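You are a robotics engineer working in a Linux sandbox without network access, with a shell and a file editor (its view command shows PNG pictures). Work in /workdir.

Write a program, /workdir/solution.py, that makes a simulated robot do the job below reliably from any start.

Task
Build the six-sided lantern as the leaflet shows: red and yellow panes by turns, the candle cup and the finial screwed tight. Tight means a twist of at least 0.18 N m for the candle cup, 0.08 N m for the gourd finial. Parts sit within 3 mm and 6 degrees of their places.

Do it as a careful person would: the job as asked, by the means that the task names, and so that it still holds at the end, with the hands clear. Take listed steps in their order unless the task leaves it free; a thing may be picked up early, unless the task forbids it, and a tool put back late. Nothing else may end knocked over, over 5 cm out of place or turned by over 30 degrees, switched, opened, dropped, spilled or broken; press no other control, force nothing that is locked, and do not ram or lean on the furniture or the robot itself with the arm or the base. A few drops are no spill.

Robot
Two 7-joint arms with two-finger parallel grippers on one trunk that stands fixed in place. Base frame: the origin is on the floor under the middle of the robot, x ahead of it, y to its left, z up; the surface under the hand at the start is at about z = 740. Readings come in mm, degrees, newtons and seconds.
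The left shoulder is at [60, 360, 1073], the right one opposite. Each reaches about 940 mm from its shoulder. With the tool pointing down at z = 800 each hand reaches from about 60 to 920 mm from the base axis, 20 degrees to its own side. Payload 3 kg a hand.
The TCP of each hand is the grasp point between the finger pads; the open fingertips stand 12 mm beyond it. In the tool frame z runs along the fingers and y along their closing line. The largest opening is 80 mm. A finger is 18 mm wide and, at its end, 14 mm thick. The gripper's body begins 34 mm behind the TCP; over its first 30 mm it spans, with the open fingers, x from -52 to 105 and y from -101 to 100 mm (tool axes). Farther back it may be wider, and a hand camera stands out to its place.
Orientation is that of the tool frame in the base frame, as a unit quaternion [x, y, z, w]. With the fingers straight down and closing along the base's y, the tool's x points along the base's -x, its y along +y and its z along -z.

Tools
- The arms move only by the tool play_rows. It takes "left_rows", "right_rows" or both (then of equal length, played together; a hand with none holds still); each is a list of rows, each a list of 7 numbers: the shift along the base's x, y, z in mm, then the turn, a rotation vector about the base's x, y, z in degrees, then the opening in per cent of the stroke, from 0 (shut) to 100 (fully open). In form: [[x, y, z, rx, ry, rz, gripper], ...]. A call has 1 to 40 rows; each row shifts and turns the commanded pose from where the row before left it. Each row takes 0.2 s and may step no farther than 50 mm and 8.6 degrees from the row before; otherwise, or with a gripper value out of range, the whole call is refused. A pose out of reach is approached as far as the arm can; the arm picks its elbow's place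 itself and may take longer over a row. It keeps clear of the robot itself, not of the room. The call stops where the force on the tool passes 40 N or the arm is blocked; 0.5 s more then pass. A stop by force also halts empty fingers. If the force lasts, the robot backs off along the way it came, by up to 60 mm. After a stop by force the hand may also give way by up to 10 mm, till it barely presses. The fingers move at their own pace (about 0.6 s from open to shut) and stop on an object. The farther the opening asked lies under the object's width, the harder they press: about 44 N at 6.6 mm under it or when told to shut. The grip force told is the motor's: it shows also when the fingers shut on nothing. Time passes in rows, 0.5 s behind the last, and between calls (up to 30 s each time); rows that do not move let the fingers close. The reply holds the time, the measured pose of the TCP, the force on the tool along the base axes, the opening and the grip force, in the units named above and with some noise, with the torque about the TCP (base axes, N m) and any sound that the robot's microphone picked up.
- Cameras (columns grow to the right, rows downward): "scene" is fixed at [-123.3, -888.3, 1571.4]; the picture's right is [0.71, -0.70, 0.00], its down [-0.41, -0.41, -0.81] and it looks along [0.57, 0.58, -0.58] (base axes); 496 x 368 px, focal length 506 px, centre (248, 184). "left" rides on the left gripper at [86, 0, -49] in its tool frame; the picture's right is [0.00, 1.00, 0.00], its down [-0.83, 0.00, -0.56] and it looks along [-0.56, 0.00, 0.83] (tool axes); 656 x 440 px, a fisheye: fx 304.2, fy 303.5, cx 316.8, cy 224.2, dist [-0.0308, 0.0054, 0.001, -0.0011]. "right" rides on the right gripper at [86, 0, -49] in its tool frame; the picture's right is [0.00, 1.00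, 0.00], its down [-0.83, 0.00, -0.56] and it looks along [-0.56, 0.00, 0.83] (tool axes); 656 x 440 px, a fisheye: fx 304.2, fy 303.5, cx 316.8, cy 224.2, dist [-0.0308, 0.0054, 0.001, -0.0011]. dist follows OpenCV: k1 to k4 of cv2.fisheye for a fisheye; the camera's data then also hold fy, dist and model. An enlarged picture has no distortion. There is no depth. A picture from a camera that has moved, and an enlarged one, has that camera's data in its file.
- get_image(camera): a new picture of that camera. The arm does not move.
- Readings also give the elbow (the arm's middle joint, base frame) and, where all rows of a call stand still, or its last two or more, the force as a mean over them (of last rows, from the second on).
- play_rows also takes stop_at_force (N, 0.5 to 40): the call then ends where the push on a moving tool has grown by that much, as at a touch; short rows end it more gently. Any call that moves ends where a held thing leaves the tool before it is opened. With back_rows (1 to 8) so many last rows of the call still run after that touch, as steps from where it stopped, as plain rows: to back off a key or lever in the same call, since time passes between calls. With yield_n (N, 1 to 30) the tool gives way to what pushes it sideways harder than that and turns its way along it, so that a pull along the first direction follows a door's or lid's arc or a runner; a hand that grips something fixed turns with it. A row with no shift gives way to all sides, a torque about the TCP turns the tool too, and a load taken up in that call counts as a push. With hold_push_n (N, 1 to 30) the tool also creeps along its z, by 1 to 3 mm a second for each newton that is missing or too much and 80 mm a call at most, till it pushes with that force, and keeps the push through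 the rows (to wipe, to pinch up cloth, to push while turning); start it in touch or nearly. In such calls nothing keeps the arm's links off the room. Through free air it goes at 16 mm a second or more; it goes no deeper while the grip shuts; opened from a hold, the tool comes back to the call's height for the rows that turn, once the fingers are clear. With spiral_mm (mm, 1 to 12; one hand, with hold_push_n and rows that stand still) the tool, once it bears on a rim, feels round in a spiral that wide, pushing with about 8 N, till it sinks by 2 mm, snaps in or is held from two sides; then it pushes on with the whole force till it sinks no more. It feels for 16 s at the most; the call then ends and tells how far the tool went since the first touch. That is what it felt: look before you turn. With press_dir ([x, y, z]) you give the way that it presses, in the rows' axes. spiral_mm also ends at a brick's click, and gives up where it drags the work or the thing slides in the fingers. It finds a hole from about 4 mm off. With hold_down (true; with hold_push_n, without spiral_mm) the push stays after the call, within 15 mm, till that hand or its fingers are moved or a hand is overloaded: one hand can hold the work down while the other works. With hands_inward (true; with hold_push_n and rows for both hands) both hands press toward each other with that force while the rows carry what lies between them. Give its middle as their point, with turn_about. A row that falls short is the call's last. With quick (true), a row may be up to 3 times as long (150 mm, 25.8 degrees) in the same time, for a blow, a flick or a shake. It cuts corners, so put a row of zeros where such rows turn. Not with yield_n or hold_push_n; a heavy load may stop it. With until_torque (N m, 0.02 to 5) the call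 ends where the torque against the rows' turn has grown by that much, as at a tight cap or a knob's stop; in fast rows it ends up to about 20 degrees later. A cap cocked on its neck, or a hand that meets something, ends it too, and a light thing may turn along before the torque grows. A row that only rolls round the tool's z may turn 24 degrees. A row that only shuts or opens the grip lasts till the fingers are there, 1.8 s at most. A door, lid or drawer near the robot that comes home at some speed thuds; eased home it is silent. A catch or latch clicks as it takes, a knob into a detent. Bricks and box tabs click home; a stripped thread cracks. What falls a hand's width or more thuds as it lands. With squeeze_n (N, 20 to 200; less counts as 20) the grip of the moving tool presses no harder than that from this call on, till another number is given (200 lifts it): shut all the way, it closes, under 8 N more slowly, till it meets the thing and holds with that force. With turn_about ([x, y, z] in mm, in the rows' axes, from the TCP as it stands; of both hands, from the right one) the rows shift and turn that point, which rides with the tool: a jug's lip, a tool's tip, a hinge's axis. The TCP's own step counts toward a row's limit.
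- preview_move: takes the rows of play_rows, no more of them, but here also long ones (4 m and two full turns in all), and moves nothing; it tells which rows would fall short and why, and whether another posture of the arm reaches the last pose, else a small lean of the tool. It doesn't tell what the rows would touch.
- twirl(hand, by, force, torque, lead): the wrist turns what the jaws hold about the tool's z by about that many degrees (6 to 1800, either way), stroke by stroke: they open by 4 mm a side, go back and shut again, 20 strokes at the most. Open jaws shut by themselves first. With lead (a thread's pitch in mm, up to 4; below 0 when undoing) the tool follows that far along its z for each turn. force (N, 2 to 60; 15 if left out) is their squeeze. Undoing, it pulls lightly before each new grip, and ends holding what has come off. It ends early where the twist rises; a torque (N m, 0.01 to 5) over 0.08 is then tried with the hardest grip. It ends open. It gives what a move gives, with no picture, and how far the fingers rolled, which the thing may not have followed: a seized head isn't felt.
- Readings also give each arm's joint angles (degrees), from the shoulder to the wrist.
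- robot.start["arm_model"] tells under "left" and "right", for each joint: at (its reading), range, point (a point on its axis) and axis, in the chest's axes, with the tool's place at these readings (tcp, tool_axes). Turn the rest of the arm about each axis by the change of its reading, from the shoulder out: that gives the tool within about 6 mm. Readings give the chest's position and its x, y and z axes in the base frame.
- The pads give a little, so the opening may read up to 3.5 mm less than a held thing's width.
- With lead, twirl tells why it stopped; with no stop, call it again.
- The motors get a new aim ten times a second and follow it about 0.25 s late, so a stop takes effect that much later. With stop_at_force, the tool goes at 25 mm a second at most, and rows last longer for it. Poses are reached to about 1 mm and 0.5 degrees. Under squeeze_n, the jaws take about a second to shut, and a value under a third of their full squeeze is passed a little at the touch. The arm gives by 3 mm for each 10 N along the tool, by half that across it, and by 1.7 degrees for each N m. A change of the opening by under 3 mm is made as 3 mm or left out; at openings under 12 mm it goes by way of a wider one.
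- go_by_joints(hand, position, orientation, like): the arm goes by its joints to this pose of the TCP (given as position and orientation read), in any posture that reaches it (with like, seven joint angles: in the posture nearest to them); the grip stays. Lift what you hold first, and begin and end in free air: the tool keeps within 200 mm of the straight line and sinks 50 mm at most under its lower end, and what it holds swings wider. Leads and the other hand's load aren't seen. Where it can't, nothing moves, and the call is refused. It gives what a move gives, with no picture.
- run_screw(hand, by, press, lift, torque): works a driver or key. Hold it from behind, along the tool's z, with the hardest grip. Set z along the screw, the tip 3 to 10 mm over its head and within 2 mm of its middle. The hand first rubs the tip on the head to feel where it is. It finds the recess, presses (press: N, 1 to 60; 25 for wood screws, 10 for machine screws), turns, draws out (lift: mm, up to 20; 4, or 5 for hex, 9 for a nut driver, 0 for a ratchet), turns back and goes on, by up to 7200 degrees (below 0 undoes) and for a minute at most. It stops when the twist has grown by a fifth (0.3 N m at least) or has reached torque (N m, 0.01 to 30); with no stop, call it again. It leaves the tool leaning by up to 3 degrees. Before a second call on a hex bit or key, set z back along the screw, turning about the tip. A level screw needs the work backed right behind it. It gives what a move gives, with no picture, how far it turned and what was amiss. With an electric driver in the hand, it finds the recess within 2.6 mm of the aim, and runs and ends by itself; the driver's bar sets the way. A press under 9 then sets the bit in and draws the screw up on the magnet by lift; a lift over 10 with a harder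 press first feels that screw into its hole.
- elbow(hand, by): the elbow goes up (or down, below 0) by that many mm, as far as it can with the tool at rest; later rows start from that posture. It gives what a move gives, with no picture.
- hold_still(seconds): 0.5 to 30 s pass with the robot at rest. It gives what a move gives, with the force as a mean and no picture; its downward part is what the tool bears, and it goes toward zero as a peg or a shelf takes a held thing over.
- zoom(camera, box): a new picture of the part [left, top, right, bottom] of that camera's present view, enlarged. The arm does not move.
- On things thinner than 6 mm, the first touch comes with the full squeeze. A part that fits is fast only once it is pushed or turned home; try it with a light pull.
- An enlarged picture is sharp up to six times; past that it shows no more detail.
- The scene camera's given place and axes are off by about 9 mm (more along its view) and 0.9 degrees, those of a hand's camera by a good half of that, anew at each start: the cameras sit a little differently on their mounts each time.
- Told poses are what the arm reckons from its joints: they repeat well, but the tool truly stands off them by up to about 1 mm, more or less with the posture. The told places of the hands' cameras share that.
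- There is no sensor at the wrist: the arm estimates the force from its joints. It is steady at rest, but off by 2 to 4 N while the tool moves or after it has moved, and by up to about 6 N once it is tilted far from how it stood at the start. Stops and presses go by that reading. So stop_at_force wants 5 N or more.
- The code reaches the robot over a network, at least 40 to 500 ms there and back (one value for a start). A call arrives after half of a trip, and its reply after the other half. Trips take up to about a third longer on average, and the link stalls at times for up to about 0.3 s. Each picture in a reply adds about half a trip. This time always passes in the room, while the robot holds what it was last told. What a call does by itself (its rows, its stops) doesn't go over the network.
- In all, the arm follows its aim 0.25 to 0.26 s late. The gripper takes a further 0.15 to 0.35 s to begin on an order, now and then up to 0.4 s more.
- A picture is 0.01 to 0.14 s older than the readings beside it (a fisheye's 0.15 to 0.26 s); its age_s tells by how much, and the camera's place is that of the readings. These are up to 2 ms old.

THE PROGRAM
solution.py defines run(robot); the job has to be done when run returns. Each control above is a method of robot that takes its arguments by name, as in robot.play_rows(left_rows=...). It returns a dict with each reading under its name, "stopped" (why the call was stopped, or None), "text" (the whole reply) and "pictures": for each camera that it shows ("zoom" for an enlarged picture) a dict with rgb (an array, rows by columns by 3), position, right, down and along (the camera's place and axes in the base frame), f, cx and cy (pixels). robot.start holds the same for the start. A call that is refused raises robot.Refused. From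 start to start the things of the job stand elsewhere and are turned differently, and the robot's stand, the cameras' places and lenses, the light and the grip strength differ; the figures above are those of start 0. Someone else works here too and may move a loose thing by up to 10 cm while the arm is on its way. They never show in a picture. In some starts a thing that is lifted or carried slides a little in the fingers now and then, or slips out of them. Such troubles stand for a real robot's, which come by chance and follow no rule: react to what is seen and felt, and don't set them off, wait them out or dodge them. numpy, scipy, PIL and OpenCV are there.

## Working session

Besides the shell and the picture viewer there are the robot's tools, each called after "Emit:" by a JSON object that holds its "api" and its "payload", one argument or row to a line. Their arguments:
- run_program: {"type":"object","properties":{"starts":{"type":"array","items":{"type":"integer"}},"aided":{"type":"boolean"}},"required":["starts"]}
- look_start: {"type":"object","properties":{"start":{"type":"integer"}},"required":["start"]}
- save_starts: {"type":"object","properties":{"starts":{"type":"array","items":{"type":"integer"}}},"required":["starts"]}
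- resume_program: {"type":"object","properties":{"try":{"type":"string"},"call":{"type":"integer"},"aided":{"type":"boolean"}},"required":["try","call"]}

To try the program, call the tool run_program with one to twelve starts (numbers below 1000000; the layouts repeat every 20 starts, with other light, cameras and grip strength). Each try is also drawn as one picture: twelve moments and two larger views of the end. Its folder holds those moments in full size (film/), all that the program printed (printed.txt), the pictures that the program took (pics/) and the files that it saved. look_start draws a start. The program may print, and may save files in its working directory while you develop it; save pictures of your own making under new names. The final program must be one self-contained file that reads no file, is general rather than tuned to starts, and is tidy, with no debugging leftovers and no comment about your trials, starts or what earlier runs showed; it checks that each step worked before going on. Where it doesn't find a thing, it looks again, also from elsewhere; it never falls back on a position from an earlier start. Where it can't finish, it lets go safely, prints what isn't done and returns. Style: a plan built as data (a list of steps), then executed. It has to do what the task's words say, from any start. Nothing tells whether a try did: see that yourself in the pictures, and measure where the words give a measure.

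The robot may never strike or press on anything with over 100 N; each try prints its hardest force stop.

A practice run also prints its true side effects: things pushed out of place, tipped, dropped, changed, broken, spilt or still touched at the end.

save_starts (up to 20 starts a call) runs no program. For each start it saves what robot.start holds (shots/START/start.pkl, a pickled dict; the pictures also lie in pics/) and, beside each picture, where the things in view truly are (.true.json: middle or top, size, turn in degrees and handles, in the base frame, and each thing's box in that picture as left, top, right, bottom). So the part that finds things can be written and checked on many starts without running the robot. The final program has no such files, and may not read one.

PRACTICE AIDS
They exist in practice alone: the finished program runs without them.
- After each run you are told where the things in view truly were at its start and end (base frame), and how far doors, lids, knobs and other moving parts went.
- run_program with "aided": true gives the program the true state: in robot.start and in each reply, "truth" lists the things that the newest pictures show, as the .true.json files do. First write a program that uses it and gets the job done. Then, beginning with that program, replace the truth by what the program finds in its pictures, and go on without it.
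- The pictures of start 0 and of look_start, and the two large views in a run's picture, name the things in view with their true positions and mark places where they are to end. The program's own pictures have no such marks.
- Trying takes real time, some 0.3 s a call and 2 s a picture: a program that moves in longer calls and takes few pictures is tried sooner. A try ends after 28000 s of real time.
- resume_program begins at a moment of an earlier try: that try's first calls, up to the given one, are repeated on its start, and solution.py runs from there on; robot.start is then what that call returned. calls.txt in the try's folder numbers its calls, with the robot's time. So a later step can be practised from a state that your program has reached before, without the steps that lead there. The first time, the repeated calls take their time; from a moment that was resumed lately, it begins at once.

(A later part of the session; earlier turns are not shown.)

```bash
cd /workdir && ls && wc -l src/*.py dev/*.py && cat mk.sh && cat src/a_geometry.py src/b_models.py
```

```text
dev
mk.sh
old
pics
runs
shots
solution.py
src
start0
   204 src/a_geometry.py
   187 src/b_models.py
   245 src/c_vision.py
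   105 src/d_world.py
   203 src/e_search.py
   225 src/f_arm.py
   221 src/g_lookout.py
   397 src/h_builder.py
    51 src/i_plan.py
    51 dev/core.py
    31 dev/exp_common.py
    64 dev/fake.py
    17 dev/falsepos.py
    29 dev/held.py
     8 dev/ins.py
   120 dev/layer.py
     7 dev/layouts.py
    61 dev/lib0.py
    20 dev/meas.py
    11 dev/mont.py
    38 dev/param_models.py
     8 dev/sub.py
    20 dev/surv.py
  2323 total
#!/bin/bash
# mk.sh [until] [from state.pkl]   development build
cd /workdir
{ cat src/*.py; echo; echo "_UNTIL=${1:-99}; _FROM=${2:-0}; _STATE=None"; 
  if [ -n "$3" ]; then echo "import base64,zlib; open('resume.pkl','wb').write(zlib.decompress(base64.b64decode('$(python -c "import base64,zlib,sys;print(base64.b64encode(zlib.compress(open('$3','rb').read())).decode())")'))); _STATE='resume.pkl'"; fi
  cat dev/layer.py; cat /tmp/extra.py 2>/dev/null; } > solution.py
python -c "exec(open('solution.py').read().replace(\"open('resume.pkl'\",\"open('/tmp/resume.pkl'\"))" && echo built
"""Builds the six-sided table lantern with two arms.

Every part has a measured model. The models are fitted to the edges in the hand
cameras' pictures, both on the table and in the fingers, and the arm is steered
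by the difference between the held part and its place. Units: mm, degrees, N.
"""
import contextlib
import itertools
from dataclasses import dataclass
from functools import cached_property

import cv2
import numpy as np
from scipy import ndimage
from scipy.spatial import ConvexHull
from scipy.spatial.transform import Rotation

HANDS = ("left", "right")
TABLE = 740.0
UP = np.array([0.0, 0.0, 1.0])
RANDOM = np.random.default_rng(0)


class Trouble(Exception):
    """A step did not work as it should."""


# ------------------------------------------------------------------ frames

def shift(x=0.0, y=0.0, z=0.0):
    frame = np.eye(4)
    frame[:3, 3] = x, y, z
    return frame


def turn(x=0.0, y=0.0, z=0.0):
    """The frame turned by a rotation vector in degrees."""
    frame = np.eye(4)
    frame[:3, :3] = cv2.Rodrigues(np.radians([x, y, z], dtype=float))[0]
    return frame


def inverse(frame):
    return np.linalg.inv(frame)


def apply(frame, points):
    return np.asarray(points, float) @ frame[:3, :3].T + frame[:3, 3]


def origin(frame):
    return frame[:3, 3].copy()


def placed(frame, point):
    frame = frame.copy()
    frame[:3, 3] = point
    return frame


def nudged(frame, step):
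    """The frame shifted along and turned about the outer axes, at its own origin."""
    return placed(turn(*step[3:6]) @ frame, origin(frame) + step[:3])


def difference(start, goal):
    """The step that nudges one frame onto another."""
    spin = Rotation.from_matrix(goal[:3, :3] @ start[:3, :3].T).as_rotvec(degrees=True)
    return np.r_[origin(goal) - origin(start), spin]


def norm(vector):
    return float(np.linalg.norm(vector))


def unit(vector):
    return vector / np.maximum(np.linalg.norm(vector, axis=-1, keepdims=True), 1e-9)


def wrap(angle, period=360.0):
    return (angle + period / 2) % period - period / 2


def bearing(vector):
    return float(np.degrees(np.arctan2(vector[1], vector[0])))


def tilt(frame):
    """The angle between the frame's z and the vertical."""
    return float(np.degrees(np.arccos(np.clip(frame[2, 2], -1, 1))))


def aligning(axis, goal):
    """The least turn that brings one direction onto another."""
    normal = np.cross(axis, goal)
    angle = np.degrees(np.arctan2(norm(normal), axis @ goal))
    return turn(*(unit(normal) * angle)) if norm(normal) > 1e-9 else turn(x=angle)


def tool_pose(point, yaw, pitch=0.0, roll=0.0):
    """Fingers down; at yaw 0 the camera is on the robot's side, and pitch raises it."""
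    return shift(*point) @ turn(z=yaw) @ turn(y=pitch) @ turn(x=roll) @ turn(y=180)


def tool_yaw(tool):
    return wrap(bearing(tool[:3, 1]) - 90)


# ------------------------------------------------------------------ shapes

@dataclass
class Shape:
    """A mesh. Each edge names two corners, the two faces at it, and whether it shows as a crease."""
    corners: np.ndarray
    faces: np.ndarray
    normals: np.ndarray
    edges: np.ndarray

    def __add__(self, other):
        corners, faces = len(self.corners), len(self.faces)
        return Shape(np.vstack([self.corners, other.corners]),
                     np.vstack([self.faces, other.faces + corners]),
                     np.vstack([self.normals, other.normals]),
                     np.vstack([self.edges, other.edges + [corners, corners, faces, faces, 0]]))

    def moved(self, frame):
        return Shape(apply(frame, self.corners), self.faces, self.normals @ frame[:3, :3].T, self.edges)

    def plain(self):
        """The same body, hiding what lies behind it but with no edges to look for."""
        return Shape(self.corners, self.faces, self.normals, self.edges[:0])

    def dots(self, spacing):
        """Points all over the surface, at most this far apart."""
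        a, b, c = (self.corners[self.faces[:, k]] for k in range(3))
        steps = np.ceil(np.linalg.norm([b - a, c - b, a - c], axis=2).max(0) / spacing).clip(1).astype(int)
        points = []
        for n in np.unique(steps):
            shares = np.array([(i, j, n - i - j) for i in range(n + 1) for j in range(n + 1 - i)]) / n
            points.append((shares @ np.stack([a, b, c], 1)[steps == n]).reshape(-1, 3))
        points = np.vstack(points)
        return points[np.unique(np.floor(points / spacing * 2), axis=0, return_index=True)[1]]


def joined(shapes):
    shapes = list(shapes)
    return sum(shapes[1:], shapes[0])


def loft(rings, creases=(), ribs=False):
    """The skin over rings of points that run anticlockwise and climb on the outside."""
    rings = np.asarray(rings, float)
    count, sides = rings.shape[:2]
    ring, side = np.divmod(np.arange((count - 1) * sides), sides)
    a, b = ring * sides + side, ring * sides + (side + 1) % sides
    c, d = b + sides, a + sides
    corners = rings.reshape(-1, 3)
    normals = unit(np.cross(corners[c] - corners[a], corners[d] - corners[b]))
    before = ring * sides + (side - 1) % sides
    along = np.c_[a, d, a, before, ribs & ((normals * normals[before]).sum(1) < 0.6)]
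    around = np.c_[a, b, a, a - sides, np.isin(ring, creases)][ring > 0]
    return Shape(corners, np.vstack([np.c_[a, b, c], np.c_[a, c, d]]),
                 np.vstack([normals, normals]), np.vstack([along, around]))


def lathe(profile, creases=(), sides=40, ribs=False):
    """A turned body from (radius, height) pairs; with few sides the radius is that of the flats."""
    angle = np.arange(sides) * 2 * np.pi / sides
    scale = 1 / np.cos(np.pi / sides) if sides < 12 else 1.0
    return loft([np.c_[r * scale * np.cos(angle), r * scale * np.sin(angle), np.full(sides, z)]
                 for r, z in profile], creases, ribs)


def slab(*levels, creases=(), ribs=False):
    """A body through rectangles, each given as (x0, x1, y0, y1, z) from the lowest up."""
    rings = [np.array([[x0, y0, z], [x1, y0, z], [x1, y1, z], [x0, y1, z]], float)
             for x0, x1, y0, y1, z in levels]
    ends = [np.tile(ring.mean(0), (4, 1)) for ring in (rings[0], rings[-1])]
    return loft([ends[0], *rings, ends[1]], creases, ribs)


def box(x0, x1, y0, y1, z0, z1):
    return slab((x0, x1, y0, y1, z0), (x0, x1, y0, y1, z1), creases=(1, 2), ribs=True)


def outline(points, normal):
    """A closed line drawn on a face."""
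    index = np.arange(len(points))
    return Shape(np.array(points, float), np.zeros((1, 3), int), np.array([normal], float),
                 np.c_[index, np.roll(index, -1), 0 * index, 0 * index, 0 * index + 1])


def tube(path, radius, sides=10):
    """A wire along a path of (x, z) pairs."""
    path = np.array([[x, 0, z] for x, z in path], float)
    across = np.array([0.0, 1.0, 0.0])
    angle = (np.arange(sides) * 2 * np.pi / sides)[:, None]
    return loft([point + radius * (np.cos(angle) * across + np.sin(angle) * np.cross(way, across))
                 for point, way in zip(path, unit(np.gradient(path, axis=0)))])


def sixfold(shape, phase=0.0):
    return joined(shape.moved(turn(z=phase + 60 * k)) for k in range(6))


# ------------------------------------------------------------------ the parts and the hand

DECK = 32.0
SLOT_RADIUS = 47.6
TONGUE = 14.0
PANE_HEIGHT = 119.0
HOLDER_SLOTS = [shift(x, y, 6) for y in (-33, 33) for x in (-72, 0, 72)]
PLAY = 6.5


def leaning(angle):
    """A pane in its slot of the holder, where it leans by up to the play, at first towards +y."""
    return shift(z=TONGUE / 2) @ turn(x=-angle) @ shift(z=-TONGUE / 2)


def rectangle(length, width):
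    return outline([(x * length / 2, y * width / 2, 0) for x, y in ((-1, -1), (1, -1), (1, 1), (-1, 1))], UP)


def holder_shape():
    slots = [rectangle(42, 7.5).moved(slot @ shift(z=TONGUE)) for slot in HOLDER_SLOTS]
    return box(-102, 102, -50, 50, 0, 20) + joined(slots)


def base_shape():
    slot = rectangle(40.6, 6.6).moved(shift(0, SLOT_RADIUS, DECK))
    body = lathe([(0, 0), (65.8, 0), (65.8, 6), (56, 12), (56, 19), (62.35, 19), (62.35, DECK), (0, DECK)], (6,), 6)
    return body + sixfold(slot) + lathe([(3.9, DECK), (3.9, 45), (3, 46), (0, 46)], sides=20)


def roof_shape():
    body = lathe([(0, 9), (51.3, 9), (51.3, 6), (54.5, 0), (58.8, 0), (58.8, 9), (65.8, 9), (65.8, 13),
                  (48, 16), (30, 23.7), (12, 38), (0, 38)], (4, 7), 6)
    knob = lathe([(0, 36), (15, 36), (15, 51.3), (14.3, 52), (2.9, 52), (2.9, 63.3), (2.3, 64), (0, 64)], sides=32)
    rib = tube([(16.4, 36.7), (35, 23.9), (55, 16.4), (74, 13.9), (77.6, 16.8), (80.7, 22.2)], 1.6)
    return body + knob + sixfold(rib)


def pane_shape():
    window = outline([(-20.2, -3, 20.5), (20.2, -3, 20.5), (20.2, -3, 112.7), (-20.2, -3, 112.7)], (0, -1, 0))
    tongue = slab((-19, 19, -2, 2, 0), (-20, 20, -3, 3, 1.3), (-20, 20, -3, 3, TONGUE))
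    frame = slab((-25, 25, -3, 3, TONGUE), (-25, 25, -3, 3, PANE_HEIGHT - 0.7),
                 (-24.3, 24.3, -2.4, 2.4, PANE_HEIGHT), creases=(3,), ribs=True)
    joints = rectangle(40, 4.8).moved(shift(z=PANE_HEIGHT))
    return tongue + frame + joints + window + window.moved(turn(z=180))


def finger_shapes(opening):
    """The tips and shanks of both fingers, with a little to spare."""
    inner = opening / 2
    tip = box(-10, 10, inner - 0.5, inner + 15, -7, 12.5)
    shank = slab((-13, 13, inner + 4, inner + 27, -36), (-10, 10, inner - 0.5, inner + 15, -7))
    return [shape.moved(turn(z=side)).plain() for shape in (tip, shank) for side in (0, 180)]


def hand_boxes(opening):
    """The hand as boxes in the tool frame, each a low and a high corner: the fingers come first."""
    inner = opening / 2
    return np.array([
        [(-9, inner, -7), (9, inner + 14.5, 12)], [(-9, -inner - 14.5, -7), (9, -inner, 12)],
        [(-11, inner, -18), (11, inner + 21, -7)], [(-11, -inner - 21, -18), (11, -inner, -7)],
        [(-12, inner, -34), (12, inner + 27, -18)], [(-12, -inner - 27, -34), (12, -inner, -18)],
        [(-26, -101, -48), (26, 101, -34)], [(-33, -103, -105), (33, 103, -48)],
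        [(-52, -45, -105), (-26, 45, -39)], [(26, -28, -125), (98, 28, -42)], [(98, -28, -125), (112, 28, -60)],
        [(-55, -55, -275), (55, 55, -105)]], float)


@dataclass(eq=False)
class Kind:
    """A sort of thing, with its z up as it is mounted.

    It is held across its width at the grip height, and lying on its side at the flank height.
    It looks the same after a turn by its symmetry (0: any turn), and rights itself from a lean.
    """
    name: str
    shape: Shape
    tints: tuple
    grip: float = 0.0
    flank: float = 0.0
    width: float = 0.0
    symmetry: float = 0.0
    lean: float = 0.0

    def __post_init__(self):
        self.bounds = np.array([self.shape.corners.min(0), self.shape.corners.max(0)])
        self.middle, self.height = self.bounds.mean(0), self.bounds[1, 2]
        self.radius = float(np.linalg.norm(self.shape.corners - self.middle, axis=1).max())
        self.dots = self.shape.dots(np.clip(self.radius / 18, 3.5, 9))
        self.hull = self.shape.corners[ConvexHull(self.shape.corners).vertices]


BASE = Kind("base", base_shape(), ("rosewood",), symmetry=60, lean=10)
HOLDER = Kind("holder", holder_shape(), ("beech",), symmetry=180)
LEAFLET = Kind("leaflet", slab((-210, 210, -96.5, 96.5, 0), (-210, 210, -1, 1, 265), ribs=True),
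               ("cream", "grey", "brass", "rosewood", "red"), symmetry=180)
ROOF = Kind("roof", roof_shape(), ("rosewood",), grip=51.5, width=30, symmetry=60, lean=10)
RED = Kind("red pane", pane_shape(), ("red",), grip=112, flank=105, width=6, symmetry=180)
YELLOW = Kind("yellow pane", pane_shape(), ("brass",), grip=112, flank=105, width=6, symmetry=180)
PAN = Kind("drip pan", lathe([(4.5, 2), (4.5, 0), (20, 0), (26, 5), (26, 12), (24.6, 12), (24.6, 5.3), (19, 2),
                              (4.5, 2), (4.5, 0)], (1, 3, 4, 5, 6, 8)),
           ("brass",), grip=14, flank=8, width=52, lean=102)
CUP = Kind("candle cup", lathe([(0, 12), (4.3, 12), (4.3, 0), (11, 0), (11, 3), (8, 6), (8, 11), (14.5, 16),
                                (14.5, 34), (12.6, 34), (11.25, 33), (11.25, 18), (0, 18)], (2, 3, 4, 7, 8, 10)),
           ("brass",), grip=26.5, flank=25, width=29, lean=14)
CANDLE = Kind("candle", lathe([(0, 0), (10, 0), (10.9, 1), (10.9, 52), (2.4, 52), (4.4, 57.7), (1, 70), (0, 70)],
                              (3,)), ("cream",), grip=44, flank=44, width=22, lean=7)
FINIAL = Kind("finial", lathe([(0, 9), (3.3, 9), (3.3, 0), (11, 0), (13.5, 3), (13.5, 14), (11, 18), (6, 21),
                               (8.5, 25), (8.5, 29), (0.05, 38), (0, 38)], (2, 3)),
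              ("brass",), grip=15, flank=11, width=27, lean=22)
PANES = (RED, YELLOW)
SWAY = Kind("room of a pane in the holder", slab((-26, 26, -4, 4, TONGUE), (-26, 26, -16, 16, PANE_HEIGHT)), ())

LENS = np.array([[0, -0.8269, -0.5624, 86], [1, 0, 0, 0], [0, -0.5624, 0.8269, -48.6], [0, 0, 0, 1]])

# Colours as the logarithms of red and blue over green, less those of the felt.
TINTS = {"felt": (0, 0), "brass": (0.47, -0.58), "cream": (0.29, 0.05), "grey": (0.22, 0.22),
         "rosewood": (0.76, 0.06), "beech": (0.48, -0.16), "red": (1.3, -0.2)}


@dataclass(eq=False)
class Seat:
    """Where a kind of part goes, in the frame of its host.

    It goes in by the depth, the last of which may be a thread with a pitch that is tightened to the twist (N m).
    While the host is looked at, the part waits that far aside from its way in.
    """
    kind: Kind
    host: Kind
    frame: np.ndarray
    depth: float
    thread: float = 0.0
    pitch: float = 0.0
    twist: float = 0.0
    aside: float = 0.0


class Thing:
    """A thing whose pose counts from its host, a thing or an arm, if it has one; it is None while unknown."""

    def __init__(self, kind, pose=None, host=None):
        self.kind, self.seat, self.goal, self.last_pose = kind, None, None, None
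        self.local, self.host = pose, host

    @property
    def pose(self):
        if self.host is None:
            return self.local
        return None if self.host.pose is None else self.host.pose @ self.local

    def put(self, pose, host=None, seat=None):
        self.local, self.host, self.seat = inverse(host.pose) @ pose if host else pose, host, seat

    def correct(self, pose):
        """Gives the thing this pose by moving the whole stack that it is part of."""
        self.root.put(pose @ inverse(self.pose) @ self.root.pose)

    def forget(self):
        if self.pose is not None:
            self.last_pose = self.pose
            self.put(None)

    @property
    def root(self):
        """The thing at the bottom of the stack that this one is part of."""
        return self.host.root if isinstance(self.host, Thing) else self

    def rides_on(self, host):
        return self.host is host or (isinstance(self.host, Thing) and self.host.rides_on(host))

    @property
    def stowed(self):
        """Whether it stands in the holder."""
        return isinstance(self.host, Thing) and self.host.kind is HOLDER

    @property
    def body(self):
        """The kind whose shape takes up all the room that the thing may take."""
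        return SWAY if self.stowed else self.kind

    @property
    def middle(self):
        return apply(self.pose, self.kind.middle)

    @property
    def hull(self):
        return apply(self.pose, self.body.hull)
```

```bash
cd /workdir && cat src/c_vision.py src/d_world.py
```

```text
# ------------------------------------------------------------------ pictures

class View:
    """A picture from a hand's camera; near holds the shapes of the fingers and their load in the tool frame."""

    def __init__(self, picture, tool, mount, near=(), felt=None):
        self.rgb = picture["rgb"].astype(np.float32)
        self.soft = cv2.GaussianBlur(self.rgb, (0, 0), 0.8)
        self.size = np.array(self.rgb.shape[1::-1])
        self.focal = np.array([picture["f"], picture.get("fy", picture["f"])])
        self.centre = np.array([picture["cx"], picture["cy"]])
        self.dist = picture.get("dist") if picture.get("model") == "fisheye" else None
        self.tool, self.camera, self.near, self.felt = tool, tool @ mount, near, felt

    def bend(self, angle):
        return angle * (1 + sum(k * angle ** (2 * i + 2) for i, k in enumerate(self.dist)))

    def project(self, points):
        """The pixels of points given in the camera's frame."""
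        flat, depth = points[..., :2], points[..., 2:]
        if self.dist is None:
            return flat / np.maximum(depth, 1.0) * self.focal + self.centre
        radius = np.maximum(np.linalg.norm(flat, axis=-1, keepdims=True), 1e-9)
        return flat / radius * self.bend(np.minimum(np.arctan2(radius, depth), 1.5)) * self.focal + self.centre

    def pixels(self, points):
        return self.project(apply(inverse(self.camera), points))

    def inside(self, pixels, margin=2.0):
        good = ((pixels >= margin) & (pixels <= self.size - 1 - margin)).all(-1)
        if self.dist is not None:
            good &= np.linalg.norm((pixels - self.centre) / self.focal, axis=-1) < 1.0
        return good

    def hand(self):
        """The fingers and their load in the base frame."""
        return joined(self.near).moved(self.tool).plain()

    def silhouette(self, points, margin=0):
        """The pixels covered by the convex hull of these points."""
        mask = np.zeros(self.rgb.shape[:2], np.uint8)
        points = apply(inverse(self.camera), points)
        if (points[:, 2] > 5).sum() > 2:
            corners = np.clip(self.project(points[points[:, 2] > 5]), -3000, 3000)
            line = cv2.convexHull(np.rint(corners).astype(np.int32))
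            cv2.fillConvexPoly(mask, line, 1)
            cv2.polylines(mask, [line], True, 1, 2 * margin + 1)
        return mask > 0

    @cached_property
    def open_pixels(self):
        """The pixels that show the room rather than the hand or the lens's rim."""
        pixels = np.dstack(np.meshgrid(*map(np.arange, self.size)))
        hand = [self.silhouette(apply(self.tool, shape.corners), 3) for shape in self.near]
        return self.inside(pixels, 1) & ~np.any(hand, 0)

    @cached_property
    def chroma(self):
        soft = cv2.GaussianBlur(self.rgb, (0, 0), 2.0 if self.dist is None else 0.8) + 4
        return np.log(soft[..., [0, 2]] / soft[..., 1:2])

    def felt_chroma(self):
        """The colour in which this camera shows the felt, if it shows enough of it."""
        green = (self.chroma.max(2) < -0.04) & (self.chroma.sum(2) < -0.25) & (self.soft[..., 1] > 30)
        return np.median(self.chroma[green], 0) if green.mean() > 0.03 else self.felt

    @cached_property
    def labels(self):
        """Each pixel's nearest tint; the felt's counts only where it is close."""
        distance = np.stack([np.linalg.norm(self.chroma - self.felt - tint, axis=2) for tint in TINTS.values()])
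        distance[0] = np.where(distance[0] < 0.115, 0, 9)
        return np.where(self.open_pixels, distance.argmin(0), -1)

    def tinted(self, *tints):
        return np.isin(self.labels, [list(TINTS).index(tint) for tint in tints])


def sample(image, pixels):
    pixels = np.asarray(pixels, np.float32)
    return cv2.remap(image, pixels[..., 0], pixels[..., 1], cv2.INTER_LINEAR, borderMode=cv2.BORDER_REPLICATE)


def hidden(points, shape, slack=0.01):
    """Which points lie behind the shape, both in the camera's frame."""
    a, b, c = (shape.corners[shape.faces[:, k]] for k in range(3))
    normals = np.cross(b - a, c - a)
    offsets = (normals * a).sum(1)
    front = offsets < -1e-6
    a, b, c, normals, offsets = a[front], b[front], c[front], normals[front], offsets[front]
    hit = points @ normals.T * (1 - slack) < offsets
    for first, second in ((a, b), (b, c), (c, a)):
        hit &= points @ np.cross(first, second).T <= 0
    return hit.any(1)


def visible_marks(view, shape, frame, others, count, balanced=False):
    """Points spread over the edges that show: their edges' corners and their shares of the way.

    If balanced, each direction in the picture gets as many, so that the ends of a thin thing count.
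    """
    body = shape.moved(frame)
    first, second, left, right, crease = shape.edges.T
    facing = [(body.normals[face] * body.corners[first]).sum(1) < 0 for face in (left, right)]
    shows = (facing[0] != facing[1]) | ((crease > 0) & facing[0])
    ends = shape.edges[shows, :2]
    rays = unit(body.corners[ends])
    length = np.linalg.norm(rays[:, 1] - rays[:, 0], axis=1)
    if balanced:
        ways = unit(np.diff(view.project(body.corners[ends]), axis=1)[:, 0])
        length = length / ((ways @ ways.T) ** 8 @ length + 1e-6)
    total = np.r_[0, np.cumsum(length)]
    way = (np.arange(count) + 0.5) / count * total[-1]
    which = np.minimum(np.searchsorted(total, way) - 1, len(ends) - 1)
    share = ((way - total[which]) / np.maximum(length[which], 1e-9))[:, None]
    ends = ends[which]
    points = body.corners[ends[:, 0]] * (1 - share) + body.corners[ends[:, 1]] * share
    keep = view.inside(view.project(points), 4) & (points[:, 2] > 15)
    keep[keep] = ~hidden(points[keep], body + others.moved(inverse(view.camera)))
    return ends[keep], share[keep]


def edge_strength(view, pixels, normals, offsets):
    """How strongly the colour changes across each mark, at each offset along its normal."""
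    line = pixels[:, None] + normals[:, None] * offsets[:, :, None]
    sideways = normals[:, None, ::-1] * [1, -1]
    colour = sum(sample(view.soft, line + k * sideways) for k in (-2.0, 0.0, 2.0)) / 3
    slope = np.linalg.norm(np.gradient(colour, axis=1), axis=2)
    return slope * view.inside(line), colour.mean(2)


class Marks:
    """The edge marks of a shape in several views, and what the pictures hold across them."""

    def __init__(self, shape, views, others, place, state, free, count, balanced):
        self.parts, self.views = [], views
        trials = [state] + [state + 0.01 * np.eye(len(state))[k] for k in free]
        for index, frames in enumerate(zip(*map(place, trials))):
            view = views[index]
            ends, share = visible_marks(view, shape, frames[0], others[index], count, balanced)
            start, end = shape.corners[ends[:, 0]], shape.corners[ends[:, 1]]
            points = start + (end - start) * share
            pixels = [view.project(apply(frame, points)) for frame in frames]
            along = unit(view.project(apply(frames[0], points + 0.05 * unit(end - start))) - pixels[0])
            normals = along[:, ::-1] * [1, -1]
            slopes = np.stack([((p - pixels[0]) * normals).sum(1) / 0.01 for p in pixels[1:]], 1)
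            self.parts.append((pixels[0], normals, slopes))
        self.slopes = np.vstack([part[2] for part in self.parts])

    def scan(self, reach):
        """Reads the pictures up to reach pixels to both sides of every mark."""
        self.reach = reach
        offsets = np.arange(-reach, reach + 1.0)
        read = [edge_strength(view, pixels, normals, np.tile(offsets, (len(pixels), 1)))
                for view, (pixels, normals, _) in zip(self.views, self.parts) if len(pixels)]
        slope, level = (np.vstack(column) for column in zip(*read))
        before, after = np.roll(slope, 1, 1), np.roll(slope, -1, 1)
        peak = (slope > before) & (slope >= after)
        peak[:, [0, -1]] = False
        contrast = slope / (level + 25)
        self.worth = peak * np.clip((contrast - 0.02) / 0.07, 0, 1)
        self.where = offsets + peak * 0.5 * (after - before) / np.maximum(2 * slope - before - after, 1e-6)

    def search(self, mean, spread, tries=1200):
        """The step that puts most marks on edges, by ever narrower random trials."""
        rows = np.arange(len(self.slopes))
        distance = np.abs(np.arange(-self.reach, self.reach + 1))
        best = np.zeros(len(mean))
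        seeds = mean + RANDOM.standard_normal((tries * 2, len(mean))) * spread
        for narrow in (0.2, 0.1, 0.05):
            width = max(1.0, self.reach * narrow * 0.5)
            bell = -0.5 * (distance[distance <= 3 * width] / width) ** 2
            table = np.exp(ndimage.grey_dilation(np.log(self.worth + 1e-3), structure=bell[None]))
            table[:, [0, -1]] = 0
            seeds[0] = best
            column = np.clip(np.rint(seeds @ self.slopes.T).astype(int) + self.reach, 0, 2 * self.reach)
            score = table[rows, column].mean(1) - 0.002 * (((seeds - mean) / spread) ** 2).sum(1)
            elite = seeds[np.argsort(-score)[:30]]
            best = elite[0]
            seeds = elite[RANDOM.integers(30, size=tries)]
            seeds = seeds + RANDOM.standard_normal(seeds.shape) * spread * narrow
        return best

    def settle(self, step, mean, spread, widths):
        """Robust least squares from a step on; returns it with each mark's weight."""
        rows = np.arange(len(self.slopes))
        for width in widths:
            miss = self.where - (self.slopes @ step)[:, None]
            likely = self.worth * np.exp(-0.5 * (miss / width) ** 2)
            column = likely.argmax(1)
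            weight, self.found = likely[rows, column], self.where[rows, column]
            weighted = self.slopes.T * weight / (2 * width ** 2)
            self.certainty = weighted @ self.slopes + np.diag(spread ** -2.0)
            step = np.linalg.solve(self.certainty, weighted @ self.found + mean / spread ** 2)
        return step, weight


@dataclass
class Fit:
    state: np.ndarray
    support: float
    marks: int
    pose: np.ndarray = None


def fit_state(shape, views, place, spread, others=None, count=350, searches=2, balanced=False):
    """Fits the numbers that place(numbers) turns into the shape's frame in each camera's frame."""
    spread = np.array(spread, float)
    free = np.flatnonzero(spread)
    others = [view.hand() + others if others else view.hand() for view in views]
    state, support, total = np.zeros(len(spread)), 0.0, 0
    for stage in range(searches + 2):
        marks = Marks(shape, views, others, place, state, free, count, balanced)
        total = len(marks.slopes)
        if total < 12:
            return Fit(state, 0.0, total)
        step = np.zeros(len(free))
        if stage < searches:
            wide = spread[free] * 0.4 ** stage
            doubt = np.percentile(np.linalg.norm(marks.slopes * wide, axis=1), 80)
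            marks.scan(int(np.clip(2.5 * doubt, 6, 90)))
            step = marks.search(step, wide)
            widths = np.geomspace(max(2.5, marks.reach / 15), 1.5, 6)
        else:
            marks.scan(8)
            widths = (2.5, 2.0, 1.5, 1.2, 1.2, 1.2)
        step, weight = marks.settle(step, -state[free], spread[free], widths)
        state[free] += step
        support = float(weight.mean())
    return Fit(state, support, total)


def fit_pose(shape, views, pose, spread, others=None, axes=None, **options):
    """Fits a shape's base-frame pose; spread is the doubt in shift and turn along the given axes."""
    axes = np.eye(3) if axes is None else axes[:3, :3]
    cameras = [inverse(view.camera) for view in views]

    def moved(state):
        return nudged(pose, np.r_[axes @ state[:3], axes @ state[3:]])

    fit = fit_state(shape, views, lambda state: [camera @ moved(state) for camera in cameras],
                    spread, others, **options)
    fit.pose = moved(fit.state)
    return fit



# ------------------------------------------------------------------ the table

CELL = 4.0
GRID = np.stack(np.meshgrid(np.arange(180, 1220, CELL), np.arange(-860, 560, CELL), [TABLE], indexing="ij"), -1)[:, :, 0]
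CLUTTER_HEIGHT = 66.0


def from_above(views, images, height=0.0):
    """The views' images laid on the grid at a height over the table, and where each view sees it."""
    pixels = [view.pixels(GRID + height * UP) for view in views]
    seen = np.array([view.inside(at) & (sample(view.open_pixels.astype(np.float32), at) > 0.99)
                     for view, at in zip(views, pixels)])
    return np.array([sample(image.astype(np.float32), at) for image, at in zip(images, pixels)]) * seen, seen


def bare_felt(views):
    """The cells that some view shows to be bare."""
    return from_above(views, [view.tinted("felt") for view in views])[0].max(0) > 0.8


def covered(points):
    """The cells under the convex hull of these points."""
    cells = np.rint((points[:, :2] - GRID[0, 0, :2]) / CELL).astype(np.int32)[:, ::-1].copy()
    return cv2.fillConvexPoly(np.zeros(GRID.shape[:2], np.uint8), cv2.convexHull(cells), 1) > 0


def headroom(frame, boxes):
    """How high the lowest corner of some boxes lies over the table."""
    return float((boxes * frame[2, :3]).min(1).sum(1).min() + frame[2, 3] - TABLE)


def clearance(points, frame, boxes, enough=25.0):
    """The least distance between points and boxes that are given in a frame."""
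    local = frame[:3, :3].T @ points.T - (frame[:3, 3] @ frame[:3, :3])[:, None]
    near = (local > boxes.min((0, 1))[:, None] - enough) & (local < boxes.max((0, 1))[:, None] + enough)
    local, boxes = local[:, near[0] & near[1] & near[2]].astype(np.float32), boxes.astype(np.float32)[..., None]
    squares = sum((local[k] - local[k].clip(boxes[:, 0, k], boxes[:, 1, k])) ** 2 for k in range(3))
    return float(np.sqrt(squares.min(initial=enough ** 2)))


class World:
    """What is known of the table: its felt, the things on it, and the clutter that has no model."""

    def __init__(self):
        self.things = [Thing(kind) for kind in (BASE, ROOF, HOLDER, PAN, CUP, FINIAL, CANDLE)]
        self.table = self.clutter = self.seen = np.zeros(GRID.shape[:2], bool)

    def all(self, *kinds):
        return [thing for thing in self.things if thing.kind in kinds]

    def the(self, kind):
        return self.all(kind)[0]

    def riders(self, host):
        return [thing for thing in self.things if thing.rides_on(host)]

    def seated(self, seat):
        return next((thing for thing in self.things if thing.seat is seat), None)

    def holder_seats(self, part):
        """The free slots of the holder as seats for a part, if it is a pane."""
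        taken = [origin(pane.local) for pane in self.things if pane.stowed and pane is not part]
        return [Seat(part.kind, HOLDER, slot, TONGUE) for slot in HOLDER_SLOTS
                if part.kind in PANES and all(norm(origin(slot) - point) > 20 for point in taken)]

    def standing(self, *but):
        """The things whose place is known and that no hand carries."""
        return [thing for thing in self.things if thing.pose is not None and not thing.root.host and thing not in but]

    def assembly(self, host):
        """A thing's shape with all that sits on it, which hides edges but adds none."""
        load = [(SWAY.shape if thing.stowed else self.assembly(thing)).moved(thing.local).plain()
                for thing in self.things if thing.host is host]
        return joined([host.kind.shape] + load)

    def obstacles(self, *but):
        """Points on everything that the hand has to keep off."""
        cells = GRID[::2, ::2][self.clutter[::2, ::2]]
        columns = [cells + UP * height for height in np.arange(CLUTTER_HEIGHT, 0, -16)]
        return np.vstack(columns + [apply(thing.pose, thing.body.dots) for thing in self.standing(*but)])

    def map_table(self, views):
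        patches, _ = ndimage.label(ndimage.binary_opening(bare_felt(views), iterations=2))
        felt = np.isin(patches, np.flatnonzero(np.bincount(patches[patches > 0], minlength=1) > 400))
        if not felt.any():
            raise Trouble("the table is not in sight")
        corners = cv2.boxPoints(cv2.minAreaRect(GRID[felt][:, :2].astype(np.float32)))
        self.table = covered(corners)

    def map_clutter(self, views):
        strange = [~np.any([view.tinted("felt")] + [view.silhouette(thing.hull, 3) for thing in self.standing()], 0)
                   for view in views]
        shown, seen = from_above(views, strange)
        self.clutter = ndimage.binary_opening((shown.max(0) > 0.5) & self.table & ~bare_felt(views), iterations=2)
        self.seen = seen.any(0)

    def free_spots(self, radius, *but):
        """Points of the felt with that much room, each with its distance from the nearest thing."""
        taken = np.any([self.clutter] + [covered(thing.hull) for thing in self.standing(*but)], 0)
        room, rim = (ndimage.distance_transform_edt(np.pad(cells, 1))[1:-1:5, 1:-1:5] * CELL
                     for cells in (~taken, self.table & self.seen))
        good = (room > radius + 12) & (rim > radius + 5)
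        return list(zip(GRID[::5, ::5][good], np.minimum(room, rim + 40)[good]))
```

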